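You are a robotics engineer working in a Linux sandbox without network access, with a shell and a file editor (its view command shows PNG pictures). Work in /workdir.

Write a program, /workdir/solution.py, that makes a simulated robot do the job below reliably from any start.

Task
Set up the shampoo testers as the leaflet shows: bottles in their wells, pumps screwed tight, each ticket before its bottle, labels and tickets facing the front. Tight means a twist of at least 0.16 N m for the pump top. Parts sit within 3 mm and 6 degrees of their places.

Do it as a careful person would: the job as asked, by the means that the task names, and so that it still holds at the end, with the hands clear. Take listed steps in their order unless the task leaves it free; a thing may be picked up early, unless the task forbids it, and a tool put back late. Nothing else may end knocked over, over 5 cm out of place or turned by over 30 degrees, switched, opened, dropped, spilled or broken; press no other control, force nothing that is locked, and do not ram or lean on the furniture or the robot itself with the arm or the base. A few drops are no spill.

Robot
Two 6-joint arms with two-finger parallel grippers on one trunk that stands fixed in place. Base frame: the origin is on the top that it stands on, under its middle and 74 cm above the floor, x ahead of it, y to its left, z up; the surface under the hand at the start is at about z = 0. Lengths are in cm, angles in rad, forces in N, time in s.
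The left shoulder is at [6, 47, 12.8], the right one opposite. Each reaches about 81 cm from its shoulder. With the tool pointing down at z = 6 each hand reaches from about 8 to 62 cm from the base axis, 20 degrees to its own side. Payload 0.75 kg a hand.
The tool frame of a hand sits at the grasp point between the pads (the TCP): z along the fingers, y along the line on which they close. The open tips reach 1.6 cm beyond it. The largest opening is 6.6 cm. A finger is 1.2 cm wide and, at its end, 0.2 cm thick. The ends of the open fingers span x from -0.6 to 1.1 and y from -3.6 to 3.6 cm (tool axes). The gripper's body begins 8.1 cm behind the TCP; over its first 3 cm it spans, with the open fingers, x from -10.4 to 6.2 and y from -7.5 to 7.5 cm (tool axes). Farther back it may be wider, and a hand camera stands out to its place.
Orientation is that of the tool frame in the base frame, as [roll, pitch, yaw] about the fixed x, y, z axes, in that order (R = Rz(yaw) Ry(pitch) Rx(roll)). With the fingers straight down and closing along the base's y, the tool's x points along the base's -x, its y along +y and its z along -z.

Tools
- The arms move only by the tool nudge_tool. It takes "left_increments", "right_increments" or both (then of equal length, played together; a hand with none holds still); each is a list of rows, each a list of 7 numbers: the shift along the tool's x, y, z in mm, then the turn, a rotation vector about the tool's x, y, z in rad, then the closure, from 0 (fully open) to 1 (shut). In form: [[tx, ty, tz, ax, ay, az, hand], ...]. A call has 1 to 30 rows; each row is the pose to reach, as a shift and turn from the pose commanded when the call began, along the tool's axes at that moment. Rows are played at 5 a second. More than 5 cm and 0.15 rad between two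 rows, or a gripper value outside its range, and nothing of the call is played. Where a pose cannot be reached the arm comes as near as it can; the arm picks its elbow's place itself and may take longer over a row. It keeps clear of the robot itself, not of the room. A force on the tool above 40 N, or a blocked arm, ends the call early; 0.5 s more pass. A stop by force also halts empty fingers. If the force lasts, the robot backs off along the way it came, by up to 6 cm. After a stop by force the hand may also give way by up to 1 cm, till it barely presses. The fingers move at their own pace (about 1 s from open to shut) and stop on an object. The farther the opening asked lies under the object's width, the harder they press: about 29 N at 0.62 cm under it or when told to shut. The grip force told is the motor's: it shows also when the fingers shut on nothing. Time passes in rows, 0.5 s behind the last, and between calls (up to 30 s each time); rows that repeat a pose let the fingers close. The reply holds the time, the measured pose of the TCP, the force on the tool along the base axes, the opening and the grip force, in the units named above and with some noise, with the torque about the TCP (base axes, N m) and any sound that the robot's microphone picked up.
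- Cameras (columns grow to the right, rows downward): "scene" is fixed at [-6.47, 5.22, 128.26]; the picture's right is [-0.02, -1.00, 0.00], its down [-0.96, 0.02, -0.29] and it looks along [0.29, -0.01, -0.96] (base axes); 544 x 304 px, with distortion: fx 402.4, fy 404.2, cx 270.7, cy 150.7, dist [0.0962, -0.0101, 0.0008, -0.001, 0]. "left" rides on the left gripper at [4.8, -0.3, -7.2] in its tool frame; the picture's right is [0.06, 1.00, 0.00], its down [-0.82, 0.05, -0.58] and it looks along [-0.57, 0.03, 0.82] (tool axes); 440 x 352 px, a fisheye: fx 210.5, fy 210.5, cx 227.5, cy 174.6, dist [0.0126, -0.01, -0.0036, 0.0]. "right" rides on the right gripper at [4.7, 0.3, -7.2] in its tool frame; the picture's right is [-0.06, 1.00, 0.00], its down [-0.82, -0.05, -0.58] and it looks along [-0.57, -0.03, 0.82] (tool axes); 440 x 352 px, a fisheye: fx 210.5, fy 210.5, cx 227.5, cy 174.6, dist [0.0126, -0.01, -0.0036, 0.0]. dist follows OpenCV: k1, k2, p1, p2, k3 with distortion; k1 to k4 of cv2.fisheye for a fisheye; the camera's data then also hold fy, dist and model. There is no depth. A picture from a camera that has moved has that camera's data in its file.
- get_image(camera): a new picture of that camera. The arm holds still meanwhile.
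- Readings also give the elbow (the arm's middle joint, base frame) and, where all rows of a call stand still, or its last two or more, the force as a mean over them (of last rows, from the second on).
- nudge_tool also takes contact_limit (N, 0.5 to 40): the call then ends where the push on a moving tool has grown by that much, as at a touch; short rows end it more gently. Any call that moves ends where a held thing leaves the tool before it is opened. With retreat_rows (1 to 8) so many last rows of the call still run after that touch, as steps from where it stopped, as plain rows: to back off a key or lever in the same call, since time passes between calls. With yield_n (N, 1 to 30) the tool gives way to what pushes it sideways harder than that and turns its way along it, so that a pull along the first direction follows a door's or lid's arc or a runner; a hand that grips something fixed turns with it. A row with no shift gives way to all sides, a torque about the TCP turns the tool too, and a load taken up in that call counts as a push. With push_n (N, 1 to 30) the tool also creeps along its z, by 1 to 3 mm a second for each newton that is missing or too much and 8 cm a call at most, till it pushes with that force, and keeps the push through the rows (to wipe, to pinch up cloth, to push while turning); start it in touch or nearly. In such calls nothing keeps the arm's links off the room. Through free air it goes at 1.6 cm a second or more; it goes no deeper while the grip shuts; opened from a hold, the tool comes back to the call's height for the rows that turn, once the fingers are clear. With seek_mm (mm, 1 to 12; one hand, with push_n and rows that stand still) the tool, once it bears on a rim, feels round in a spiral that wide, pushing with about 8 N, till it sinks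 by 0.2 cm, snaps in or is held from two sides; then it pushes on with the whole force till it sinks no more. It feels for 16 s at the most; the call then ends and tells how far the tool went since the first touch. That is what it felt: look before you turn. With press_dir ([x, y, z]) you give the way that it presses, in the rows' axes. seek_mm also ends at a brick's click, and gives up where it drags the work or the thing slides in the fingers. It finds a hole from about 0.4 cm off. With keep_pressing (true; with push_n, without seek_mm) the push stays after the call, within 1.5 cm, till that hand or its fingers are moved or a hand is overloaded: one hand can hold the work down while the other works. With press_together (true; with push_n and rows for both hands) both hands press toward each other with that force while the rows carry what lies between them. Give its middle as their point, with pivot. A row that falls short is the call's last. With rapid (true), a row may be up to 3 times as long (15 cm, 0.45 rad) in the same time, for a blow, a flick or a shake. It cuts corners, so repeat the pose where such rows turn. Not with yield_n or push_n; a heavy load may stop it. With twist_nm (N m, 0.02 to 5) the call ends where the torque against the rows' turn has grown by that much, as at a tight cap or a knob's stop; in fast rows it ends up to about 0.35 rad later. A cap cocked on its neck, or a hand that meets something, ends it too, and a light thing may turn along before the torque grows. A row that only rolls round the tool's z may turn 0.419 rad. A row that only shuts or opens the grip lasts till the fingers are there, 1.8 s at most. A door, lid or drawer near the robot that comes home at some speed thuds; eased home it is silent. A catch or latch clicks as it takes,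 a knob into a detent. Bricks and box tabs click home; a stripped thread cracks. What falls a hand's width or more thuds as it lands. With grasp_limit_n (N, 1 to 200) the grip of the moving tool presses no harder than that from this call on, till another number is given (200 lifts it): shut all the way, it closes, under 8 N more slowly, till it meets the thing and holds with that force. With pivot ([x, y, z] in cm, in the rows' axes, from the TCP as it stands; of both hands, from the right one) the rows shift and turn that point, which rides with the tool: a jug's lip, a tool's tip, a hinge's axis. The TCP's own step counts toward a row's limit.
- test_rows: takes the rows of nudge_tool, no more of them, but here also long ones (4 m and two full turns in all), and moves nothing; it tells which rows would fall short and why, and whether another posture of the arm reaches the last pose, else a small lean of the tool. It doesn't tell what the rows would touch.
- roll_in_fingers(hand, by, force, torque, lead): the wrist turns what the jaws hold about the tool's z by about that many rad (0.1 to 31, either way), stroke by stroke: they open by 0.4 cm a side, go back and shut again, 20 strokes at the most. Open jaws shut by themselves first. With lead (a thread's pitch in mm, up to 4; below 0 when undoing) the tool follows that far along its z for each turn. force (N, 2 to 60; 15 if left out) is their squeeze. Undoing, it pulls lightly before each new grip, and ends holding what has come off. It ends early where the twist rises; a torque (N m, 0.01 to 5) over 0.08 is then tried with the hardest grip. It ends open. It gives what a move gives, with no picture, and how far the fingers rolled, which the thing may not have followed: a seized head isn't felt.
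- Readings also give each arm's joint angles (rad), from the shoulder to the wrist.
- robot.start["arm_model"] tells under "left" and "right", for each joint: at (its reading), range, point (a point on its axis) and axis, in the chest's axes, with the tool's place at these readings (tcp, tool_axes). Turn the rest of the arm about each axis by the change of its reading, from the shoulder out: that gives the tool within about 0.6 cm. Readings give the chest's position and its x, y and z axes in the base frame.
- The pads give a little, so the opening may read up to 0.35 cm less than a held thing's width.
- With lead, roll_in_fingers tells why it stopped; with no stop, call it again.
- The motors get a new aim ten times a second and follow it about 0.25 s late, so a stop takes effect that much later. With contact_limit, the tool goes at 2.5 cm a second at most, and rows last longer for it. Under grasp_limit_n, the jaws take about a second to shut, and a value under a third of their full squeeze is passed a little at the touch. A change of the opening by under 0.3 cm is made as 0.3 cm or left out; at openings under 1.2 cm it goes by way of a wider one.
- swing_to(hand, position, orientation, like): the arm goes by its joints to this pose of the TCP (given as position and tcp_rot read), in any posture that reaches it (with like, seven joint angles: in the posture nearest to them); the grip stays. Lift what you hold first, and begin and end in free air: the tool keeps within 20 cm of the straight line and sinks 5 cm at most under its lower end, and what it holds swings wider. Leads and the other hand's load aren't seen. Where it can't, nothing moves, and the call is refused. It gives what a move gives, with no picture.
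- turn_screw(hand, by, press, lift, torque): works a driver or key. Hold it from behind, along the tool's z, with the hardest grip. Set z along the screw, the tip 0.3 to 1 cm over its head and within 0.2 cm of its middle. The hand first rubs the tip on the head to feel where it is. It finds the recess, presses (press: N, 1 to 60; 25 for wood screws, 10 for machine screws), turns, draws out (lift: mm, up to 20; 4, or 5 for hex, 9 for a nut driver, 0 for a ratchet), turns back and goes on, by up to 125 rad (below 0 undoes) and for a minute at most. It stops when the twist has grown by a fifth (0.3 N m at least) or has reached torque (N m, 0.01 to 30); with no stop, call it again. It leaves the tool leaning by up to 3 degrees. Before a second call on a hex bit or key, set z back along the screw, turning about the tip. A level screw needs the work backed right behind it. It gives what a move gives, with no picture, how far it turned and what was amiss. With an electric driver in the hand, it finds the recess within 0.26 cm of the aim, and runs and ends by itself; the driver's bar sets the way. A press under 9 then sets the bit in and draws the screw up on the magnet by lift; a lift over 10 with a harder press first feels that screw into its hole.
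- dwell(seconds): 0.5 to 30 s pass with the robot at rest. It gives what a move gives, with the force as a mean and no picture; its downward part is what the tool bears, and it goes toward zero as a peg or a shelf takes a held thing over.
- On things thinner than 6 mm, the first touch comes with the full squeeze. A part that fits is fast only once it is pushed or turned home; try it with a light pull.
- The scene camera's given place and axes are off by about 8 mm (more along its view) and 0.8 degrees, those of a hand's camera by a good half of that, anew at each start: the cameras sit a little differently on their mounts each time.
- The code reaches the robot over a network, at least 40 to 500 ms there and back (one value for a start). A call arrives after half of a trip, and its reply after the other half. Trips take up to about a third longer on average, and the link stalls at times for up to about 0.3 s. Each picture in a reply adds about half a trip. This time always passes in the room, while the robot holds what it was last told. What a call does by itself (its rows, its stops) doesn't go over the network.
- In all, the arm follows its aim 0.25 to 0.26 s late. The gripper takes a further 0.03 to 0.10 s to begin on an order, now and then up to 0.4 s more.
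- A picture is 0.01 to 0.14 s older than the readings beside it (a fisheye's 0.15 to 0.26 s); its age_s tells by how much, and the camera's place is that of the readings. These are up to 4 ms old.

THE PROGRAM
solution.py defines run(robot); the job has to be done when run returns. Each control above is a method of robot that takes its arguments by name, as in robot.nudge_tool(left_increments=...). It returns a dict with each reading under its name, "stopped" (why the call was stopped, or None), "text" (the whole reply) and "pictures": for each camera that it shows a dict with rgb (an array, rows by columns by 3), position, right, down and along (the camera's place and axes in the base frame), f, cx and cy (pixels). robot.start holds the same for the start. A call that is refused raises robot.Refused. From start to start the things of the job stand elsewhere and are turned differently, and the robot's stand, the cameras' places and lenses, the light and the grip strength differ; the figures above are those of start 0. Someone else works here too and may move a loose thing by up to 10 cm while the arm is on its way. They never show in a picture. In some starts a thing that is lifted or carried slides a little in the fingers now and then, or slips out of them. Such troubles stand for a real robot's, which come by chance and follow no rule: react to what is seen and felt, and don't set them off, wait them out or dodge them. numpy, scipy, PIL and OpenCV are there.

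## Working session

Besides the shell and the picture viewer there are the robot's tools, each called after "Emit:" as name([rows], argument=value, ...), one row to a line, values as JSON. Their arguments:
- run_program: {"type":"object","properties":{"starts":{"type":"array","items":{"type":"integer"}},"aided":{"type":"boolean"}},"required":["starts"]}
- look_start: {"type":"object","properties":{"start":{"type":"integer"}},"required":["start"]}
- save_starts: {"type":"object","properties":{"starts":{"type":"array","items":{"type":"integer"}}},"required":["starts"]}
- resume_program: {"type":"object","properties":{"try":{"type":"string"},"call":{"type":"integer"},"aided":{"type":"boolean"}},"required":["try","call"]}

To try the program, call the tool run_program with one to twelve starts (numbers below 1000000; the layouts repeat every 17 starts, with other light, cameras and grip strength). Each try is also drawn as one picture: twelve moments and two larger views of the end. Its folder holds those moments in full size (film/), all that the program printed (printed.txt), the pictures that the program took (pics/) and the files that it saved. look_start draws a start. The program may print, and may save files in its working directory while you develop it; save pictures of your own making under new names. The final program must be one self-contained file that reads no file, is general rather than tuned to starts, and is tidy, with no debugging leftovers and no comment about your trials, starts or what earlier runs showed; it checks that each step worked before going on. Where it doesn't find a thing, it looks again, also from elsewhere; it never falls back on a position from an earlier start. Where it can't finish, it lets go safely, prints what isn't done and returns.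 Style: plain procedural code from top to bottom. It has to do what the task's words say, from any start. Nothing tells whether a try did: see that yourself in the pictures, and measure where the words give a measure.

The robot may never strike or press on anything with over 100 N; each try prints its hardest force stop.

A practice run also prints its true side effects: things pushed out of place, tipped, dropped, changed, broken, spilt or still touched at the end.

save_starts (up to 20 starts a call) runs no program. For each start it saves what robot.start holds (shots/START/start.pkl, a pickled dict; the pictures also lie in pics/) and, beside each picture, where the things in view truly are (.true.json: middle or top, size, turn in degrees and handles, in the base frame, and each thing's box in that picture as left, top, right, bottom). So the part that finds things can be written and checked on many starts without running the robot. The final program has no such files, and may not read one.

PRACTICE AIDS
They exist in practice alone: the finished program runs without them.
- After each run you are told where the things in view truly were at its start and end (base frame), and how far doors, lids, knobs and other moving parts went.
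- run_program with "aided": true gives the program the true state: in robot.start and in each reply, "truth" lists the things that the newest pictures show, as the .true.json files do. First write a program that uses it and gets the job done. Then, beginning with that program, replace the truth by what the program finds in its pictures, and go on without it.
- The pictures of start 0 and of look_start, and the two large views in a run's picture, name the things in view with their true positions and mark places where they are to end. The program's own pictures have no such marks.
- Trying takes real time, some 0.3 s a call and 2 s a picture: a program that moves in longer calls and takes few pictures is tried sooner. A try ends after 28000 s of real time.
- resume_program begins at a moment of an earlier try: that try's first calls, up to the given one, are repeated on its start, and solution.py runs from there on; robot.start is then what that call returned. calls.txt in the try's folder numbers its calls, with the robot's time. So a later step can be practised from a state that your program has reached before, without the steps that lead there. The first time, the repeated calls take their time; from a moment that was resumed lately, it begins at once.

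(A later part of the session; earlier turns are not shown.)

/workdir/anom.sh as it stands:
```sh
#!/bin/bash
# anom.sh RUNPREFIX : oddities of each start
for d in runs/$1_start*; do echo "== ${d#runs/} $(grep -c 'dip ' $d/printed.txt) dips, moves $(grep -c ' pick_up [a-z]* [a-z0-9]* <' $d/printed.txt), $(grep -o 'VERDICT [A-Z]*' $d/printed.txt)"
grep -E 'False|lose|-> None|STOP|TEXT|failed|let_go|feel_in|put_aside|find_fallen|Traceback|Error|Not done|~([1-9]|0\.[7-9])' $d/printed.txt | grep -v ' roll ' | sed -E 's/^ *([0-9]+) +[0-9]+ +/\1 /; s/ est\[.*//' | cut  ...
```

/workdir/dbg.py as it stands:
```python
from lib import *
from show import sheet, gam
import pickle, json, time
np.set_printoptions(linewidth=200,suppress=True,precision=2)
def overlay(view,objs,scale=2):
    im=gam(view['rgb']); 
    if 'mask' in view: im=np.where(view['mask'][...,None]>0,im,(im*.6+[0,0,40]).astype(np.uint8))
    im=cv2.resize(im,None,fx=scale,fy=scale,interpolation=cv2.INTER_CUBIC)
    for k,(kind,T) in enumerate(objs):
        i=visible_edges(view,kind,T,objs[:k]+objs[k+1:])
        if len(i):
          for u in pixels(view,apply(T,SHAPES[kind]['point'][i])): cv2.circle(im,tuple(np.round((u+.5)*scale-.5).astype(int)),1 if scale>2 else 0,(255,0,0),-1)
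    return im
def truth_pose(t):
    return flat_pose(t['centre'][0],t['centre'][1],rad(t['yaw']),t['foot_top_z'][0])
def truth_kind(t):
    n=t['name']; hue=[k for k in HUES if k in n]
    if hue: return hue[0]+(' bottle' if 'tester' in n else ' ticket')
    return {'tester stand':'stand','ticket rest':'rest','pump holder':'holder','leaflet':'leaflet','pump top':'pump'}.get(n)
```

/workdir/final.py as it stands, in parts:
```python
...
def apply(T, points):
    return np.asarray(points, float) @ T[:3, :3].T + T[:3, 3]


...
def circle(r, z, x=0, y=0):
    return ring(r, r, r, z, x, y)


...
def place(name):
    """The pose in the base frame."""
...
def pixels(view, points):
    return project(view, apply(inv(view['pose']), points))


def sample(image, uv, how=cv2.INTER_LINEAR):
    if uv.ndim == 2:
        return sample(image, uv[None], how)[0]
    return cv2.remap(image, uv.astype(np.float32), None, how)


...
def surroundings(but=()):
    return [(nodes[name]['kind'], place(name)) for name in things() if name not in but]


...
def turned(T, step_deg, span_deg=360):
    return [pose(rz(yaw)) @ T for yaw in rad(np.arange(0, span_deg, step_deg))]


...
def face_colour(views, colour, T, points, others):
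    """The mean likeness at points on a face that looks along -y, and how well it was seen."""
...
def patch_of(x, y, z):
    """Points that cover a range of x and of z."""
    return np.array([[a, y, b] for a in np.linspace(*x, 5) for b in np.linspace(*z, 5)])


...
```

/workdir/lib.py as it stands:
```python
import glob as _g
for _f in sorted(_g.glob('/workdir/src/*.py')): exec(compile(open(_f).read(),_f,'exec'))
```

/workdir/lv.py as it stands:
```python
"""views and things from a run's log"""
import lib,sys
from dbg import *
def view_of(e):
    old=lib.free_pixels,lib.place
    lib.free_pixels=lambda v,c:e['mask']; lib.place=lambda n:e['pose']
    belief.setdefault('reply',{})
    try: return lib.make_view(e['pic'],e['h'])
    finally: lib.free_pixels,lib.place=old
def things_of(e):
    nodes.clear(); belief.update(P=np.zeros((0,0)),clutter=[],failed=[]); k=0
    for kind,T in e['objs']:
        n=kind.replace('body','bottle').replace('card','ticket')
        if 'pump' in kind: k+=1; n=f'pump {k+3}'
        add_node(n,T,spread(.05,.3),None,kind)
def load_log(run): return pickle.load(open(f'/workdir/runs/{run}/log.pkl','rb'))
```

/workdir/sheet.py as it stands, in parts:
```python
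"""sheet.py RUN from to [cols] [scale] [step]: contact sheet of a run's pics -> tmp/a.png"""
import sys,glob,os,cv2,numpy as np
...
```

Emit:
run_program(starts=[104,110,111,112,113,114,115,116], aided=true)

```text
start 104: the program ran to its end; ended at 2276 s after 978 calls; force stops 0; side effects: none; picture: runs/055_start104/film.png
truly, at the start (base frame, cm): tester stand middle [37.8, 9.2, 1.7], turned -88.0 degrees; wild fig tester middle [37.7, 35.6, 5.3], turned -89.0 degrees; wild fig ticket middle [18.3, 15.7, 3.1], turned -64.0 degrees; olive leaf tester middle [45.0, 34.4, 5.3], turned -54.0 degrees; olive leaf ticket middle [21.6, 8.9, 3.1], turned -64.0 degrees; almond tester middle [28.5, 33.4, 5.3], turned 23.0 degrees; almond ticket middle [15.1, 22.4, 3.1], turned -64.0 degrees; pump top middle [6.2, -15.9, 1.3], turned 20.0 degrees; pump top middle [15.0, 8.0, 1.3], turned -127.0 degrees; pump top middle [35.6, -15.4, 1.7], turned -97.0 degrees; lane divider middle [36.5, 47.0, 5.9], turned 0.0 degrees; divider rest middle [36.5, 47.0, 1.5], turned 0.0 degrees; new bud box middle [28.0, 58.2, 3.8], turned 86.0 degrees; new bud box middle [36.8, 58.2, 3.8], turned -93.0 degrees; new bud box middle [45.6, 58.2, 3.8], turned -82.0 degrees; pump holder middle [26.3, -15.9, 4.9], turned -104.0 degrees
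truly, at the end (base frame, cm): tester stand middle [37.8, 9.2, 1.7], turned -88.0 degrees; wild fig tester middle [39.3, 18.7, 6.1], turned -87.0 degrees; wild fig ticket middle [32.9, 18.5, 4.2], turned -88.0 degrees; olive leaf tester middle [39.5, 9.2, 6.1], turned -88.0 degrees; olive leaf ticket middle [33.1, 9.0, 4.2], turned -88.0 degrees; almond tester middle [40.0, -0.3, 6.1], turned -90.0 degrees; almond ticket middle [33.5, -0.5, 4.2], turned -88.0 degrees; pump top middle [40.0, 18.4, 7.6], turned 64.0 degrees; pump top middle [39.7, 9.9, 7.6], turned 167.0 degrees; pump top middle [40.1, 0.5, 7.6], turned 169.0 degrees; new bud box middle [28.0, 58.2, 3.8], turned 86.0 degrees; lane divider middle [36.5, 47.0, 5.9], turned 0.0 degrees; divider rest middle [36.5, 47.0, 1.5], turned 0.0 degrees; new bud box middle [36.8, 58.2, 3.8], turned -93.0 degrees; new bud box middle [45.6, 58.2, 3.8], turned -82.0 degrees; pump holder middle [26.3, -15.9, 4.9], turned -104.0 degrees
2257   see_nozzle True [1.25 0.46 0.  ] [-0.01  0.01  9.3 ] yaw-103 sum12.5 true[yaw-105 top13.4 tilt0]
 971  2257  put_in_place pump 3 almond bottle
 971  2257   locate pump 3 -> True 
 971  2257  tighten pump 3
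 976  2270   look#167 stand:90/145 almond b:96/38 pump 3:84/21 est[9.53 1.80 0.85 yaw-2 tilt0] true[9.57 1.87 foot0.8 yaw-2 tilt0]
 976  2270   see_nozzle True [1.38 0.51 0.  ] [ 0.02 -0.02  9.34] yaw-101 sum12.4 true[yaw-103 top13.4 tilt0]
 976  2270  put_in_place fig ticket stand
 976  2270   locate fig ticket -> True 
 976  2270  put_in_place olive ticket stand
 976  2270   locate olive ticket -> True 
 976  2270  put_in_place almond ticket stand
 976  2270   locate almond ticket -> True 
The testers are set up.
VERDICT OK 2275s 978 calls fb 0.1/1/0 ft 0.1/0/0 fp 13.4 ob 0.1/0/0 ot 0.1/0/3 op 13.4 ab 0.1/-2/0 at 0.0/0/0 ap 13.4
settles 73 err pct [0.1  0.16 0.2  0.35] calls 1.3 {'left': array([ 7., 10.,  7.,  4.,  3.,  8.]), 'right': array([ 4., 15., 13.,  3.,  2.,  6.])}

start 110: the program ran to its end; ended at 1440 s after 728 calls; force stops 0; side effects: none; picture: runs/055_start110/film.png
truly, at the start (base frame, cm): tester stand middle [34.8, 10.4, 1.7], turned -85.0 degrees; wild fig tester middle [33.8, 36.8, 5.3], turned -95.0 degrees; wild fig ticket middle [21.4, 6.4, 3.1], turned -95.0 degrees; olive leaf tester middle [45.5, 34.5, 5.3], turned -135.0 degrees; olive leaf ticket middle [20.7, -1.1, 3.1], turned -95.0 degrees; almond tester middle [20.8, 28.7, 5.3], turned 118.0 degrees; almond ticket middle [22.0, 13.9, 3.1], turned -95.0 degrees; pump top middle [28.8, -19.1, 1.3], turned -95.0 degrees; pump top middle [37.7, -8.6, 1.8], turned -51.0 degrees; pump top middle [45.0, -17.1, 1.3], turned 11.0 degrees; pump holder middle [37.7, -12.9, 4.9], turned -85.0 degrees; ticket rest middle [21.4, 6.4, 1.1], turned -95.0 degrees; lane divider middle [36.5, 47.0, 5.9], turned 0.0 degrees; leaflet middle [65.5, 9.8, 13.3], turned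 -86.0 degrees; divider rest middle [36.5, 47.0, 1.5], turned 0.0 degrees; new bud box middle [36.8, 58.2, 3.8], turned -93.0 degrees
truly, at the end (base frame, cm): tester stand middle [34.8, 10.4, 1.7], turned -85.0 degrees; wild fig tester middle [35.8, 20.1, 6.1], turned -84.0 degrees; wild fig ticket middle [29.5, 19.4, 4.2], turned -85.0 degrees; olive leaf tester middle [36.6, 10.6, 6.1], turned -84.0 degrees; olive leaf ticket middle [30.2, 10.1, 4.2], turned -85.0 degrees; almond tester middle [37.4, 1.1, 6.1], turned -85.0 degrees; almond ticket middle [31.0, 0.5, 4.2], turned -85.0 degrees; pump top middle [35.3, 20.6, 7.6], turned -134.0 degrees; pump top middle [37.6, 1.8, 7.6], turned 160.0 degrees; pump top middle [36.6, 11.3, 7.6], turned 177.0 degrees; lane divider middle [36.5, 47.0, 5.9], turned 0.0 degrees; divider rest middle [36.5, 47.0, 1.5], turned 0.0 degrees; new bud box middle [45.6, 58.2, 3.8], turned -82.0 degrees; pump holder middle [38.1, -12.7, 4.9], turned -86.0 degrees
22  1429   see_nozzle True [1.07 0.47 0.  ] [-0.03  0.05  9.42] yaw-99 sum12.5 true[yaw-98 top13.4 tilt0]
 722  1429  put_in_place pump 3 almond bottle
 722  1429   locate pump 3 -> True 
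 722  1429  tighten pump 3
 726  1435   look#134 stand:89/149 almond b:95/38 pump 3:62/22 est[9.42 1.79 0.82 yaw0 tilt1] true[9.49 1.78 foot0.8 yaw-0 tilt0]
 726  1435   see_nozzle True [1.07 0.33 0.  ] [-0.03  0.02  9.36] yaw-114 sum12.5 true[yaw-115 top13.4 tilt0]
 726  1435  put_in_place fig ticket stand
 726  1435   locate fig ticket -> True 
 726  1435  put_in_place olive ticket stand
 726  1435   locate olive ticket -> True 
 726  1435  put_in_place almond ticket stand
 726  1435   locate almond ticket -> True 
The testers are set up.
VERDICT OK 1439s 728 calls fb 0.1/1/0 ft 0.2/0/2 fp 13.4 ob 0.1/1/0 ot 0.1/0/0 op 13.4 ab 0.0/0/0 at 0.0/0/0 ap 13.4
settles 71 err pct [0.1  0.14 0.22 0.29] calls 0.8 {'left': array([ 4., 11.,  9.,  1.,  2.,  6.]), 'right': array([ 8., 10.,  6.,  2.,  6.,  5.])}

start 111: the program ran to its end; ended at 1438 s after 742 calls; force stops 0; side effects: none; picture: runs/055_start111/film.png
truly, at the start (base frame, cm): tester stand middle [30.7, 18.4, 1.7], turned -97.0 degrees; wild fig tester middle [28.4, 46.9, 5.3], turned -95.0 degrees; wild fig ticket middle [13.2, 21.1, 3.1], turned -67.0 degrees; olive leaf tester middle [43.3, 40.7, 5.3], turned -147.0 degrees; olive leaf ticket middle [16.2, 14.3, 3.1], turned -67.0 degrees; almond tester middle [19.5, 44.0, 5.3], turned -25.0 degrees; almond ticket middle [10.3, 28.0, 3.1], turned -67.0 degrees; pump top middle [24.7, 3.8, 2.0], turned 62.0 degrees; pump top middle [39.0, 4.2, 1.3], turned 103.0 degrees; pump top middle [42.1, -11.0, 1.3], turned -38.0 degrees; lane divider middle [31.5, 57.0, 5.9], turned 0.0 degrees; divider rest middle [31.5, 57.0, 1.5], turned 0.0 degrees; new bud box middle [31.8, 68.2, 3.8], turned -93.0 degrees; new bud box middle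 [40.6, 68.2, 3.8], turned -82.0 degrees; new bud box middle [23.0, 68.2, 3.8], turned 86.0 degrees; ticket rest middle [13.2, 21.1, 1.1], turned -67.0 degrees
truly, at the end (base frame, cm): tester stand middle [30.7, 18.4, 1.7], turned -97.0 degrees; wild fig tester middle [33.6, 27.6, 6.1], turned -95.0 degrees; wild fig ticket middle [27.3, 28.3, 4.2], turned -97.0 degrees; olive leaf tester middle [32.5, 18.1, 6.1], turned -95.0 degrees; olive leaf ticket middle [26.2, 19.0, 4.2], turned -97.0 degrees; almond tester middle [31.5, 8.8, 6.1], turned -96.0 degrees; almond ticket middle [25.0, 9.6, 4.2], turned -97.0 degrees; pump top middle [33.9, 27.0, 7.6], turned 27.0 degrees; pump top middle [32.9, 18.8, 7.6], turned 148.0 degrees; pump top middle [31.1, 9.5, 7.6], turned -152.0 degrees; lane divider middle [31.5, 57.0, 5.9], turned 0.0 degrees; divider rest middle [31.5, 57.0, 1.5], turned 0.0 degrees; new bud box middle [23.0, 68.2, 3.8], turned 86.0 degrees; new bud box middle [31.8, 68.2, 3.8], turned -93.0 degrees; ticket rest middle [13.3, 21.2, 1.1], turned -67.0 degrees; new bud box middle [40.6, 68.2, 3.8], turned -82.0 degrees
]
 736  1429   see_nozzle True [1.23 0.48 0.  ] [-0.01  0.04  9.37] yaw-115 sum12.4 true[yaw-115 top13.4 tilt0]
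 736  1429  put_in_place pump 3 almond bottle
 736  1429   locate pump 3 -> True 
 736  1429  tighten pump 3
 740  1434   look#139 stand:86/149 almond b:95/38 pump 3:64/24 est[9.43 1.80 0.84 yaw0 tilt0] true[9.43 1.96 foot0.8 yaw1 tilt0]
 740  1434   see_nozzle True [1.08 0.36 0.  ] [0.01 0.02 9.27] yaw-54 sum12.5 true[yaw-55 top13.4 tilt0]
 740  1434  put_in_place fig ticket stand
 740  1434   locate fig ticket -> True 
 740  1434  put_in_place olive ticket stand
 740  1434   locate olive ticket -> True 
 740  1434  put_in_place almond ticket stand
 740  1434   locate almond ticket -> True 
The testers are set up.
VERDICT OK 1438s 742 calls fb 0.0/2/0 ft 0.1/0/0 fp 13.4 ob 0.1/2/0 ot 0.1/0/0 op 13.4 ab 0.2/1/0 at 0.1/0/1 ap 13.4
settles 73 err pct [0.1  0.13 0.19 0.27] calls 0.8 {'left': array([ 5., 10.,  9.,  3.,  2.,  9.]), 'right': array([ 6., 12.,  6.,  1.,  2.,  8.])}

start 112: the program ran to its end; ended at 1611 s after 728 calls; force stops 0; side effects: none; picture: runs/055_start112/film.png
truly, at the start (base frame, cm): tester stand middle [41.9, 19.2, 1.7], turned -78.0 degrees; wild fig tester middle [36.1, 41.3, 5.3], turned -106.0 degrees; wild fig ticket middle [19.9, 21.2, 3.1], turned -89.0 degrees; olive leaf tester middle [46.9, 42.1, 5.3], turned -116.0 degrees; olive leaf ticket middle [20.0, 13.7, 3.1], turned -89.0 degrees; almond tester middle [26.6, 44.1, 5.3], turned -33.0 degrees; almond ticket middle [19.7, 28.7, 3.1], turned -89.0 degrees; pump top middle [22.3, -0.7, 1.6], turned 6.0 degrees; pump top middle [36.2, -14.3, 1.3], turned 116.0 degrees; pump top middle [15.4, 10.3, 1.9], turned -92.0 degrees; lane divider middle [36.5, 57.0, 5.9], turned 0.0 degrees; ticket rest middle [19.9, 21.2, 1.1], turned -89.0 degrees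; divider rest middle [36.5, 57.0, 1.5], turned 0.0 degrees; leaflet middle [63.7, 17.6, 13.3], turned -89.0 degrees; new bud box middle [28.0, 68.2, 3.8], turned 86.0 degrees; new bud box middle [36.8, 68.2, 3.8], turned -93.0 degrees
truly, at the end (base frame, cm): tester stand middle [41.9, 19.2, 1.7], turned -78.0 degrees; wild fig tester middle [41.5, 29.0, 6.1], turned -78.0 degrees; wild fig ticket middle [35.4, 27.4, 4.2], turned -78.0 degrees; olive leaf tester middle [43.7, 19.6, 6.1], turned -76.0 degrees; olive leaf ticket middle [37.4, 18.2, 4.2], turned -78.0 degrees; almond tester middle [45.8, 10.3, 6.1], turned -78.0 degrees; almond ticket middle [39.4, 9.0, 4.2], turned -78.0 degrees; pump top middle [45.5, 10.9, 7.6], turned -157.0 degrees; pump top middle [42.2, 28.8, 7.6], turned 74.0 degrees; pump top middle [43.7, 20.3, 7.6], turned 179.0 degrees; lane divider middle [36.5, 57.0, 5.9], turned 0.0 degrees; divider rest middle [36.5, 57.0, 1.5], turned 0.0 degrees; new bud box middle [28.0, 68.2, 3.8], turned 86.0 degrees; ticket rest middle [19.7, 21.2, 1.1], turned -89.0 degrees; new bud box middle [36.8, 68.2, 3.8], turned -93.0 degrees; new bud box middle [45.6, 68.2, 3.8], turned -82.0 degrees
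t0]
 722  1599   see_nozzle True [1.25 0.46 0.  ] [-0.    0.02  9.32] yaw-107 sum12.4 true[yaw-103 top13.4 tilt0]
 722  1599  put_in_place pump 3 almond bottle
 722  1599   locate pump 3 -> True 
 722  1599  tighten pump 3
 726  1606   look#140 stand:80/162 almond b:95/38 pump 3:64/21 est[9.57 1.77 0.91 yaw-1 tilt1] true[9.52 1.96 foot0.8 yaw0 tilt0]
 726  1606   see_nozzle True [1.25 0.46 0.  ] [-0.02 -0.    9.33] yaw-78 sum12.5 true[yaw-79 top13.4 tilt0]
 726  1606  put_in_place fig ticket stand
 726  1606   locate fig ticket -> True 
 726  1606  put_in_place olive ticket stand
 726  1606   locate olive ticket -> True 
 726  1606  put_in_place almond ticket stand
 726  1606   locate almond ticket -> True 
The testers are set up.
VERDICT OK 1611s 728 calls fb 0.2/0/0 ft 0.1/0/0 fp 13.4 ob 0.1/2/0 ot 0.1/0/0 op 13.4 ab 0.2/0/0 at 0.1/0/0 ap 13.4
settles 73 err pct [0.1  0.14 0.15 0.34] calls 0.6 {'left': array([6., 8., 9., 1., 2., 6.]), 'right': array([ 4., 11.,  9.,  2.,  3.,  6.])}

start 113: the program ran to its end; ended at 1770 s after 761 calls; force stops 0; side effects: none; picture: runs/055_start113/film.png
truly, at the start (base frame, cm): tester stand middle [36.9, 10.2, 1.7], turned -98.0 degrees; wild fig tester middle [36.1, 33.2, 5.3], turned -93.0 degrees; wild fig ticket middle [20.7, 17.3, 3.1], turned -110.0 degrees; olive leaf tester middle [44.0, 34.9, 5.3], turned -126.0 degrees; olive leaf ticket middle [18.2, 10.3, 3.1], turned -110.0 degrees; almond tester middle [17.0, 36.3, 5.3], turned -43.0 degrees; almond ticket middle [23.2, 24.4, 3.1], turned -110.0 degrees; pump top middle [46.0, -23.4, 1.3], turned -77.0 degrees; pump top middle [21.8, -19.7, 1.2], turned 106.0 degrees; pump top middle [46.2, -10.6, 1.3], turned -98.0 degrees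; pump holder middle [34.6, -13.2, 4.9], turned -98.0 degrees; lane divider middle [36.5, 52.0, 5.9], turned 0.0 degrees; ticket rest middle [20.7, 17.3, 1.1], turned -110.0 degrees; divider rest middle [36.5, 52.0, 1.5], turned 0.0 degrees; leaflet middle [64.2, 22.9, 13.3], turned -85.0 degrees; new bud box middle [28.0, 63.2, 3.8], turned 86.0 degrees
truly, at the end (base frame, cm): tester stand middle [36.9, 10.2, 1.7], turned -98.0 degrees; wild fig tester middle [39.9, 19.4, 6.1], turned -96.0 degrees; wild fig ticket middle [33.7, 20.1, 4.2], turned -98.0 degrees; olive leaf tester middle [38.6, 10.0, 6.1], turned -98.0 degrees; olive leaf ticket middle [32.4, 10.9, 4.2], turned -98.0 degrees; almond tester middle [37.3, 0.6, 6.1], turned -98.0 degrees; almond ticket middle [31.0, 1.4, 4.2], turned -98.0 degrees; pump top middle [37.4, 1.3, 7.6], turned 167.0 degrees; pump top middle [39.7, 20.1, 7.6], turned -156.0 degrees; pump top middle [38.5, 10.7, 7.6], turned -170.0 degrees; lane divider middle [36.5, 52.0, 5.9], turned 0.0 degrees; new bud box middle [28.0, 63.2, 3.8], turned 86.0 degrees; divider rest middle [36.5, 52.0, 1.5], turned 0.0 degrees; new bud box middle [36.8, 63.2, 3.8], turned -93.0 degrees; ticket rest middle [20.3, 17.5, 1.1], turned -110.0 degrees; new bud box middle [45.6, 63.2, 3.8], turned -82.0 degrees

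 755  1757   see_nozzle True [1.14 0.39 0.  ] [-0.    0.01  9.35] yaw-70 sum12.3 true[yaw-72 top13.4 tilt0]
 755  1757  put_in_place pump 3 almond bottle
 755  1757   locate pump 3 -> True 
 755  1757  tighten pump 3
 759  1764   look#134 stand:89/191 almond b:95/38 pump 3:78/22 est[9.41 1.71 0.87 yaw0 tilt1] true[9.45 1.73 foot0.8 yaw0 tilt0]
 759  1764   see_nozzle True [1.03 0.45 0.  ] [-0.01 -0.01  9.33] yaw-94 sum12.2 true[yaw-95 top13.4 tilt0]
 759  1764  put_in_place fig ticket stand
 759  1764   locate fig ticket -> True 
 759  1764  put_in_place olive ticket stand
 759  1764   locate olive ticket -> True 
 759  1764  put_in_place almond ticket stand
 759  1764   locate almond ticket -> True 
The testers are set up.
VERDICT OK 1769s 761 calls fb 0.1/2/0 ft 0.2/0/0 fp 13.4 ob 0.1/0/0 ot 0.1/0/2 op 13.4 ab 0.1/0/0 at 0.0/0/0 ap 13.4
settles 69 err pct [0.12 0.17 0.27 0.66] calls 1.3 {'left': array([ 7., 10.,  4.,  1.,  2.,  5.]), 'right': array([ 7., 14., 10.,  2.,  2.,  6.])}

start 114: the program ran to its end; ended at 1542 s after 814 calls; force stops 0; side effects: none; picture: runs/055_start114/film.png
truly, at the start (base frame, cm): tester stand middle [33.7, -1.3, 1.7], turned -91.0 degrees; wild fig tester middle [36.3, 27.2, 5.3], turned -70.0 degrees; wild fig ticket middle [23.2, -2.6, 3.1], turned -89.0 degrees; olive leaf tester middle [48.1, 24.8, 5.3], turned -141.0 degrees; olive leaf ticket middle [23.4, -10.1, 3.1], turned -89.0 degrees; almond tester middle [28.9, 19.4, 5.3], turned -8.0 degrees; almond ticket middle [23.0, 4.9, 3.1], turned -89.0 degrees; pump top middle [22.6, -31.6, 1.5], turned 76.0 degrees; pump top middle [13.5, -17.0, 1.3], turned 171.0 degrees; pump top middle [48.0, 1.5, 1.3], turned 93.0 degrees; pump holder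 middle [32.9, -28.2, 4.9], turned -93.0 degrees; ticket rest middle [23.2, -2.6, 1.1], turned -89.0 degrees; lane divider middle [36.5, 37.0, 5.9], turned 0.0 degrees; divider rest middle [36.5, 37.0, 1.5], turned 0.0 degrees; leaflet middle [63.3, -4.8, 13.3], turned -94.0 degrees; new bud box middle [36.8, 48.2, 3.8], turned -93.0 degrees
truly, at the end (base frame, cm): tester stand middle [33.7, -1.3, 1.7], turned -91.0 degrees; wild fig tester middle [35.7, 8.2, 6.1], turned -93.0 degrees; wild fig ticket middle [29.3, 8.2, 4.2], turned -91.0 degrees; olive leaf tester middle [35.6, -1.5, 6.1], turned -91.0 degrees; olive leaf ticket middle [29.2, -1.2, 4.2], turned -91.0 degrees; almond tester middle [35.3, -10.9, 6.1], turned -91.0 degrees; almond ticket middle [29.0, -10.8, 4.2], turned -91.0 degrees; pump top middle [35.6, -11.5, 7.6], turned 27.0 degrees; pump top middle [35.9, -0.8, 7.6], turned 155.0 degrees; pump top middle [36.0, 8.9, 7.6], turned 161.0 degrees; new bud box middle [28.0, 48.2, 3.8], turned 86.0 degrees; new bud box middle [36.8, 48.2, 3.8], turned -93.0 degrees; lane divider middle [36.5, 37.0, 5.9], turned 0.0 degrees; pump holder middle [32.9, -28.2, 4.9], turned -93.0 degrees; divider rest middle [36.5, 37.0, 1.5], turned 0.0 degrees; new bud box middle [45.6, 48.2, 3.8], turned -82.0 degrees
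8  1533   see_nozzle True [1.3  0.46 0.  ] [-0.01 -0.01  9.33] yaw-114 sum12.5 true[yaw-114 top13.4 tilt0]
 808  1533  put_in_place pump 3 almond bottle
 808  1533   locate pump 3 -> True 
 808  1533  tighten pump 3
 812  1538   look#144 stand:72/166 almond b:94/38 pump 3:76/21 est[9.42 1.69 0.84 yaw-0 tilt1] true[9.57 1.77 foot0.8 yaw0 tilt0]
 812  1538   see_nozzle True [1.23 0.39 0.  ] [-0.01  0.01  9.36] yaw119 sum12.4 true[yaw118 top13.4 tilt0]
 812  1538  put_in_place fig ticket stand
 812  1538   locate fig ticket -> True 
 812  1538  put_in_place olive ticket stand
 812  1538   locate olive ticket -> True 
 812  1538  put_in_place almond ticket stand
 812  1538   locate almond ticket -> True 
The testers are set up.
VERDICT OK 1542s 814 calls fb 0.1/-2/0 ft 0.1/0/0 fp 13.4 ob 0.2/0/0 ot 0.2/0/0 op 13.4 ab 0.1/0/0 at 0.1/0/0 ap 13.4
settles 71 err pct [0.11 0.15 0.21 0.32] calls 1.2 {'left': array([ 5., 11.,  5.,  1.,  2.,  8.]), 'right': array([ 5., 11.,  5.,  2.,  2.,  7.])}

start 115: the program ran to its end; ended at 1386 s after 775 calls; force stops 0; side effects: none; picture: runs/055_start115/film.png
truly, at the start (base frame, cm): tester stand middle [33.6, 9.9, 1.7], turned -90.0 degrees; wild fig tester middle [36.8, 31.3, 5.3], turned -51.0 degrees; wild fig ticket middle [19.9, 9.9, 3.1], turned -92.0 degrees; olive leaf tester middle [44.7, 30.6, 5.3], turned -36.0 degrees; olive leaf ticket middle [19.6, 2.4, 3.1], turned -92.0 degrees; almond tester middle [26.0, 38.7, 5.3], turned 74.0 degrees; almond ticket middle [20.2, 17.4, 3.1], turned -92.0 degrees; pump top middle [25.9, -12.6, 1.3], turned -33.0 degrees; pump top middle [28.0, -23.8, 0.8], turned -154.0 degrees; pump top middle [48.6, -6.5, 1.3], turned 51.0 degrees; pump holder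 middle [37.3, -15.3, 4.9], turned -90.0 degrees; ticket rest middle [19.9, 9.9, 1.1], turned -92.0 degrees; lane divider middle [36.5, 47.0, 5.9], turned 0.0 degrees; divider rest middle [36.5, 47.0, 1.5], turned 0.0 degrees; leaflet middle [64.2, 8.1, 13.3], turned -90.0 degrees; new bud box middle [28.0, 58.2, 3.8], turned 86.0 degrees
truly, at the end (base frame, cm): tester stand middle [33.6, 9.9, 1.7], turned -90.0 degrees; wild fig tester middle [35.5, 19.4, 6.1], turned -91.0 degrees; wild fig ticket middle [29.0, 19.4, 4.2], turned -90.0 degrees; olive leaf tester middle [35.5, 9.8, 6.1], turned -91.0 degrees; olive leaf ticket middle [29.1, 9.8, 4.2], turned -90.0 degrees; almond tester middle [35.3, 0.5, 6.1], turned -92.0 degrees; almond ticket middle [29.0, 0.4, 4.2], turned -90.0 degrees; pump top middle [35.5, 10.5, 7.6], turned 175.0 degrees; pump top middle [35.6, 1.1, 7.6], turned 157.0 degrees; pump top middle [35.2, 20.1, 7.6], turned -156.0 degrees; new bud box middle [28.0, 58.2, 3.8], turned 86.0 degrees; lane divider middle [36.5, 47.0, 5.9], turned 0.0 degrees; divider rest middle [36.5, 47.0, 1.5], turned 0.0 degrees; new bud box middle [36.8, 58.2, 3.8], turned -93.0 degrees; new bud box middle [45.6, 58.2, 3.8], turned -82.0 degrees; pump holder middle [37.5, -15.3, 4.9], turned -90.0 degrees
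1377   see_nozzle True [1.09 0.54 0.  ] [-0.02  0.    9.31] yaw-94 sum12.4 true[yaw-95 top13.4 tilt0]
 769  1377  put_in_place pump 3 almond bottle
 769  1377   locate pump 3 -> True 
 769  1377  tighten pump 3
 773  1381   look#137 stand:88/178 almond b:96/38 pump 3:73/22 est[9.38 1.79 0.82 yaw-2 tilt1] true[9.40 1.70 foot0.8 yaw-2 tilt0]
 773  1381   see_nozzle True [1.   0.29 0.  ] [-0.02  0.02  9.32] yaw-113 sum12.5 true[yaw-113 top13.4 tilt0]
 773  1381  put_in_place fig ticket stand
 773  1381   locate fig ticket -> True 
 773  1381  put_in_place olive ticket stand
 773  1381   locate olive ticket -> True 
 773  1381  put_in_place almond ticket stand
 773  1381   locate almond ticket -> True 
The testers are set up.
VERDICT OK 1385s 775 calls fb 0.1/-1/0 ft 0.0/0/0 fp 13.4 ob 0.2/-1/0 ot 0.2/0/2 op 13.4 ab 0.1/-2/0 at 0.0/0/0 ap 13.4
settles 73 err pct [0.1  0.16 0.21 0.31] calls 1.3 {'left': array([ 7., 14., 11.,  2.,  4.,  6.]), 'right': array([ 5., 12.,  5.,  5.,  2.,  9.])}

start 116: the program ran to its end; ended at 1682 s after 756 calls; force stops 0; side effects: none; picture: runs/055_start116/film.png
truly, at the start (base frame, cm): tester stand middle [37.2, -2.2, 1.7], turned -72.0 degrees; wild fig tester middle [35.9, 23.5, 5.3], turned 22.0 degrees; wild fig ticket middle [23.0, -1.0, 3.1], turned -90.0 degrees; olive leaf tester middle [49.3, 22.8, 5.3], turned -128.0 degrees; olive leaf ticket middle [23.0, -8.5, 3.1], turned -90.0 degrees; almond tester middle [18.5, 16.8, 5.3], turned -61.0 degrees; almond ticket middle [23.0, 6.5, 3.1], turned -90.0 degrees; pump top middle [18.7, -26.4, 1.3], turned 165.0 degrees; pump top middle [15.5, -18.6, 1.3], turned -156.0 degrees; pump top middle [53.6, -32.3, 1.3], turned -49.0 degrees; pump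 holder middle [36.1, -29.9, 4.9], turned -92.0 degrees; ticket rest middle [23.0, -1.0, 1.1], turned -90.0 degrees; lane divider middle [36.5, 37.0, 5.9], turned 0.0 degrees; divider rest middle [36.5, 37.0, 1.5], turned 0.0 degrees; leaflet middle [63.7, -7.3, 13.3], turned -92.0 degrees; new bud box middle [36.8, 48.2, 3.8], turned -93.0 degrees
truly, at the end (base frame, cm): tester stand middle [37.2, -2.2, 1.7], turned -72.0 degrees; wild fig tester middle [36.1, 7.4, 6.1], turned -74.0 degrees; wild fig ticket middle [29.9, 5.6, 4.2], turned -73.0 degrees; olive leaf tester middle [38.8, -1.8, 6.1], turned -72.0 degrees; olive leaf ticket middle [32.8, -3.6, 4.2], turned -73.0 degrees; almond tester middle [41.8, -10.7, 6.1], turned -72.0 degrees; almond ticket middle [35.6, -12.6, 4.2], turned -72.0 degrees; pump top middle [36.1, 8.1, 7.6], turned 177.0 degrees; pump top middle [38.7, -1.1, 7.6], turned -172.0 degrees; pump top middle [41.7, -10.0, 7.6], turned -173.0 degrees; new bud box middle [28.0, 48.2, 3.8], turned 86.0 degrees; lane divider middle [36.5, 37.0, 5.9], turned 0.0 degrees; new bud box middle [36.8, 48.2, 3.8], turned -93.0 degrees; divider rest middle [36.5, 37.0, 1.5], turned 0.0 degrees; pump holder middle [36.1, -29.9, 4.9], turned -92.0 degrees; new bud box middle [45.6, 48.2, 3.8], turned -82.0 degrees
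  1669   see_nozzle True [1.28 0.61 3.  ] [0.   0.   9.24] yaw-101 sum12.5 true[yaw-100 top13.4 tilt0]
 750  1669  put_in_place pump 3 almond bottle
 750  1669   locate pump 3 -> True 
 750  1669  tighten pump 3
 754  1675   look#134 stand:86/160 almond b:96/38 pump 3:93/24 est[9.56 1.81 0.87 yaw-0 tilt0] true[9.51 1.75 foot0.8 yaw0 tilt0]
 754  1675   see_nozzle True [1.18 0.41 0.  ] [-0.01  0.01  9.36] yaw-102 sum12.5 true[yaw-101 top13.4 tilt0]
 754  1675  put_in_place fig ticket stand
 754  1675   locate fig ticket -> True 
 754  1675  put_in_place olive ticket stand
 754  1675   locate olive ticket -> True 
 754  1675  put_in_place almond ticket stand
 754  1675   locate almond ticket -> True 
The testers are set up.
VERDICT OK 1682s 756 calls fb 0.2/-2/0 ft 0.2/-1/0 fp 13.4 ob 0.2/0/0 ot 0.0/-1/0 op 13.4 ab 0.0/0/0 at 0.1/0/3 ap 13.4
settles 71 err pct [0.11 0.16 0.2  0.39] calls 1.2 {'left': array([ 7., 11.,  7.,  2.,  2.,  6.]), 'right': array([ 6., 12.,  7.,  2.,  2.,  8.])}
```

```bash
cd /workdir; ./anom.sh 055; grep find_label runs/055_start104/printed.txt | head -34 | cut -c24-80 | paste - - ; grep -h -A4 seat_pump runs/055_*/printed.txt | grep -E 'dip|lower|seat' | cut -c12-60 | paste -s | fold -w 200
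```

```text
== 055_start104 12 dips, moves 10, VERDICT OK
78 study -> False 
99 study -> False 
99 confirm fig bottle -> False (12s)
199 recheck_fixtures  -> None 
199 find_fallen fig bottle True 0.70 [38.59 35.5  -0.01] [-0. -0.  1.] (31s)
220 study -> False 
241 study -> False 
241 confirm fig bottle -> False (42s)
281 recheck_fixtures  -> None 
281 find_fallen fig bottle True 0.78 [38.59 35.61  0.06] [-0.01 -0.01  1.  ] (28s)
677 lower 0 -> False 0.71 Fz 7.5
808 go_to failed right [26.11 13.5  12.72] q [ 1.44  0.65  1.22 -1.    0.8  -1.77]
== 055_start110 4 dips, moves 10, VERDICT OK
162 look#29 stand:78/48 olive bo:92/82~2.5,1 
588 watch_ticket right fig ticket -> False 
== 055_start111 3 dips, moves 11, VERDICT OK
128 look#22 stand:64/39! pump 1:86/64~1.6,21 
501 lower 0 -> False 0.76 Fz 6.7
650 watch_ticket right olive ticket -> False 
== 055_start112 3 dips, moves 11, VERDICT OK
142 look#24 pump 2:79/125~0.7,10 
187 look#34 olive bo:95/90~1.2,2 stand:86/160
== 055_start113 9 dips, moves 10, VERDICT OK
231 go_to failed right [39.58 18.99 23.47] q [nan nan nan nan nan nan]
383 lower 0 -> False 0.80 Fz 8.2
502 lower 0 -> False 0.93 Fz 12.1
== 055_start114 16 dips, moves 11, VERDICT OK
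246 lower 0 -> False 0.76 Fz 9.8
470 lose pump 3 -> None 
471 pick_up -> False 
486 recheck_fixtures  -> None 
486 find_fallen pump 3 True 0.87 [ 22.64 -43.8    1.53] [ 0.96 -0.27 -0.01] (28s)
538 lower 0 -> False 0.82 Fz 9.3
572 lower 0 -> False 0.75 Fz 12.8
== 055_start115 4 dips, moves 11, VERDICT OK
264 lower 3.4 -> False 8.51 Fz 18.2
267 look#47 pump 1:66/105~0.7,24 fig bott:0/0!
290 lower 0 -> False 1.19 Fz 8.3
536 lower 0 -> False 0.83 Fz 8.1
634 watch_ticket right fig ticket -> False 
== 055_start116 3 dips, moves 10, VERDICT OK
593 watch_ticket right fig ticket -> False 
l fig bottle [0.15 0.4  0.03 0.84] unclear	l fig bottle [0.15 0.95 0.03 0.84] unclear
l fig bottle [0.16 0.95 0.02 0.72] unclear	l fig bottle [0.13 0.95 0.02 0.66] unclear
l fig bottle [0.13 0.95 0.02 0.66] unclear	l fig bottle [0.13 0.95 0.01 0.63] unclear
l fig bottle [0.13 0.95 0.01 0.61] unclear	l fig bottle [0.61 0.11 0.97 0.01] unclear
l fig bottle [0.62 0.16 0.96 0.01] unclear	l fig bottle [0.62 0.16 0.95 0.01] unclear
l fig bottle [0.68 0.18 0.95 0.01] unclear	l fig bottle [0.68 0.15 0.95 0.01] unclear
l fig bottle [0.67 0.15 0.95 0.01] unclear	l fig bottle [0.7  0.15 0.95 0.01] unclear
l olive bottle [0.67 0.93 0.8  0.01] ok	l almond bottle [0.04 0.88 0.98 0.67] ok
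l fig ticket [0.96 0.02] ok	l olive ticket [0.97 0.03] ok
l almond ticket [0.99 0.04] ok	l fig bottle [0.14 0.93 0.05 0.73] unclear
l fig bottle [0.15 0.93 0.03 0.72] unclear	l fig bottle [0.2  0.93 0.03 0.72] unclear
l fig bottle [0.2  0.96 0.02 0.72] unclear	l fig bottle [0.19 0.96 0.01 0.72] unclear
l fig bottle [0.19 0.96 0.01 0.72] unclear	l fig bottle [0.19 0.94 0.01 0.72] unclear
l fig bottle [0.15 0.95 0.01 0.65] unclear	l fig bottle [0.16 0.94 0.01 0.64] unclear
l fig bottle [0.15 0.94 0.01 0.64] unclear	l fig bottle [0.15 0.96 0.01 0.64] unclear
l fig bottle [0.15 0.96 0.01 0.64] unclear	l fig bottle [0.15 0.96 0.01 0.69] unclear
l fig bottle [0.21 0.96 0.01 0.69] unclear	l fig bottle [0.4  0.02 0.82 0.4 ] ok
  seat_pump right pump 3	   dip [-0.02 -0.12  0.64] Fz 1.8	   dip [0.14 0.04 0.81] Fz 4.3	   dip [-0.11  0.05  0.17] Fz 8.4	   lower 0 -> True 0.12 Fz 0.4	  seat_pump left pump 2	
   dip [0.05 0.11 0.22] Fz 6.4	   lower 0 -> True 0.20 Fz 11.3	  seat_pump left pump 1	   dip [ 0.05 -0.07  0.22] Fz 1.5	   lower 0 -> True 0.12 Fz 10.5	  seat_pump right pump 3	   dip [
-0.05 -0.09  0.76] Fz 12.8	   dip [ 0.01 -0.06  0.77] Fz 11.0	   dip [-0.23 -0.07  0.76] Fz 11.0	   dip [ 0.04 -0.11  0.75] Fz 6.3
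```

```bash
cd /workdir && grep -B3 -A12 seat_pump runs/055_start114/printed.txt | grep -E 'seat|dip|lower|see_noz|roll|look' | sed -E 's/see_nozzle (\w+) \[[^]]*\]/nz \1/; s/ est\[.*//' | cut -c1-100 | head -48; cat > t43.py <<'E'
from lv import *
L=load_log('055_start104'); things_of(L[20]); out=[]
B=place('fig bottle') if 'fig bottle' in nodes else None
things_of(L[6]); B=place('fig bottle'); print(B.round(2))
for i in range(4,18):
    v=view_of(L[i]); im=(np.clip(v['image']*170,0,255)).astype(np.uint8); uv=pixels(v,apply(B,[[0,0,6]]))[0].astype(int)
    big=cv2.resize(im,None,fx=2,fy=2,interpolation=cv2.INTER_CUBIC); P=apply(B,patch_of((-1,1),-2.22,(4.6,7.8)))
    c,w=face_colour([v],'fig',B,patch_of((-1,1),-2.22,(4.6,7.8)),surroundings(['fig bottle']))
    if w>.02:
        for p in pixels(v,P)[[0,4,20,24]]: cv2.circle(big,tuple((2*p+.5).astype(int)),1,(255,255,0),-1)
        big=np.pad(big,((100,100),(100,100),(0,0)))[2*uv[1]:2*uv[1]+200,2*uv[0]:2*uv[0]+200].copy(); cv2.putText(big,f'{i} {c:.2f} w{w:.2f}',(2,12),0,.45,(255,255,0),1); out.append(big)
        print(i,np.median(sample(v['image'],pixels(v,P)),0).round(2))
cv2.imwrite('tmp/a.png',np.hstack(out)[...,::-1])
E
python t43.py
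```

```text
 255   500   look#46 stand:91/161 fig bott:88/32 pump 1:85/26
 255   500   nz True [ 0.06  0.24 10.45] yaw-107 sum0.0 true[yaw-110 top14.7 tilt6]
 258   504   look#47 stand:83/162 fig bott:89/27 pump 1:78/70
 261   510   seat_pump left pump 1
 263   513    dip [ 0.05 -0.07  0.22] Fz 1.5
 264   515    lower 0 -> True 0.12 Fz 10.5
 265   522   roll 3.30@0.13 did 3.29 False z12.71 Mz0.14 open2.97 g31.0
 271   530   look#48 stand:79/210 fig bott:87/37~0.0,4 pump 1:87/24~0.2,0
 271   530   nz True [ 0.   -0.01  9.72] yaw64 sum3.3 true[yaw61 top13.8 tilt0]
 275   540   look#49 stand:84/169 fig bott:84/30 pump 1:79/55
 279   554   roll 3.30@0.13 did 3.29 False z12.57 Mz0.08 open2.97 g30.7
 285   562   look#50 stand:81/207 fig bott:84/38 pump 1:91/24
 285   562   nz True [ 0.   -0.01  9.7 ] yaw-122 sum6.5 true[yaw-126 top13.6 tilt0]
 289   573   look#51 stand:87/173 fig bott:91/25~0.1,3 pump 1:79/68~0.2,1
 293   585   roll 3.30@0.13 did 3.29 False z12.41 Mz0.11 open3.0 g30.5
 299   593   look#52 stand:81/202 fig bott:85/38 pump 1:86/24
 547  1079   look#95 stand:76/180 almond b:89/32 pump 3:93/30~0.2,3
 547  1079   nz True [-0.18  0.17 10.52] yaw108 sum0.1 true[yaw111 top14.8 tilt8]
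 551  1090   look#96 stand:70/245 almond b:89/29 pump 3:82/58
 555  1097   seat_pump right pump 3
 557  1100    dip [-0.05 -0.09  0.76] Fz 12.8
 559  1104    dip [ 0.01 -0.06  0.77] Fz 11.0
 561  1107    dip [-0.23 -0.07  0.76] Fz 11.0
 563  1110    dip [ 0.04 -0.11  0.75] Fz 6.3
 565  1114    dip [-0.11  0.01  0.76] Fz 11.9
 567  1117    dip [ 0.11 -0.03  0.77] Fz 5.6
 569  1121    dip [0.03 0.06 0.78] Fz 11.3
 571  1124    dip [-0.11 -0.03  0.76] Fz 10.8
 572  1126    lower 0 -> False 0.75 Fz 12.8
 574  1133   roll 3.30@0.13 did 2.10 True z13.23 Mz-0.08 open3.0 g30.8
 575  1140   roll 1.20@0.22 did 1.20 False z13.18 Mz0.1 open3.0 g31.3
 581  1148   look#97 stand:83/145 almond b:94/38~0.1,4 pump 3:75/25
[[-0.01 -1.   -0.   38.58]
 [ 1.   -0.01 -0.   35.52]
 [ 0.   -0.    1.   -0.  ]
 [ 0.    0.    0.    1.  ]]
4 [0.4  0.34 0.44]
7 [0.55 0.51 0.59]
12 [0.38 0.32 0.43]
15 [0.53 0.48 0.57]
```

View /workdir/tmp/a.png

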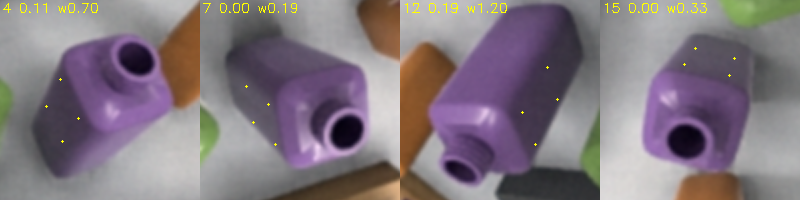

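```bash
cd /workdir && cat > t44.py <<'E'
from lv import *
import glob,re
rows=[]; crops=[]
for d in sorted(glob.glob('runs/0[45][58]_start*')):
    run=d[5:]
    try: L=load_log(run)
    except Exception: continue
    for h in HUES:
        k=next((i for i,e in enumerate(L) if any(kind==h+' bottle' for kind,_ in e['objs'])),None)
        if k is None or k>22: continue
        things_of(L[k]); B=place(h+' bottle'); others=surroundings([h+' bottle'])
        for i in range(4,k+1):
            v=view_of(L[i]); light=v['image'].mean(2); v['t']=v['image']/(light[...,None]+.08); v['t']-=v['t'].mean(2,keepdims=True)
            for s,X in enumerate(turned(LEVEL,90)):
                P=patch_of((-1.2,1.2),-2.22,(3.15,3.85)); c,w=face_colour([v],h,B@X,P,others)
                if w>.25:
                    t=np.median(sample(v['t'],pixels(v,apply(B@X,P))),0)+TOP_TINT; rows.append((h,s==0,w,*t,run,i))
                    if s==0 and len(crops)<24 and len(rows)%3==0:
                        g=np.stack(np.meshgrid(np.linspace(-2.2,2.2,66),[-2.22],np.linspace(9,0,135),indexing='ij'),-1)[:,0].transpose(1,0,2)
                        crops.append(np.clip(sample(v['image'],pixels(v,apply(B,g)))*190,0,255).astype(np.uint8))
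pickle.dump(rows,open('tmp/band.pkl','wb')); cv2.imwrite('tmp/a.png',np.hstack(crops)[...,::-1])
for h in HUES:
    for lab in (True,False):
        A=np.array([r[3:6] for r in rows if r[0]==h and r[1]==lab]); print(h,lab,len(A),'R-G',np.percentile(A[:,0]-A[:,1],[0,5,50,95,100]).round(2),'G-B',np.percentile(A[:,1]-A[:,2],[0,5,50,95,100]).round(2))
E
python t44.py
```

```text
fig True 10 R-G [0.11 0.11 0.27 0.44 0.47] G-B [-0.08 -0.08 -0.07 -0.05 -0.04]
fig False 57 R-G [0.02 0.07 0.13 0.18 0.2 ] G-B [-0.46 -0.46 -0.39 -0.29 -0.2 ]
olive True 29 R-G [0.01 0.05 0.2  0.28 0.31] G-B [-0.2  -0.07  0.01  0.04  0.05]
olive False 56 R-G [-0.3  -0.29 -0.26 -0.18  0.2 ] G-B [-0.44  0.21  0.32  0.38  0.4 ]
almond True 33 R-G [-0.06 -0.06  0.25  0.47  0.53] G-B [-0.06 -0.06  0.01  0.08  0.16]
almond False 83 R-G [0.15 0.28 0.38 0.45 0.46] G-B [-0.41  0.02  0.29  0.36  0.39]
```

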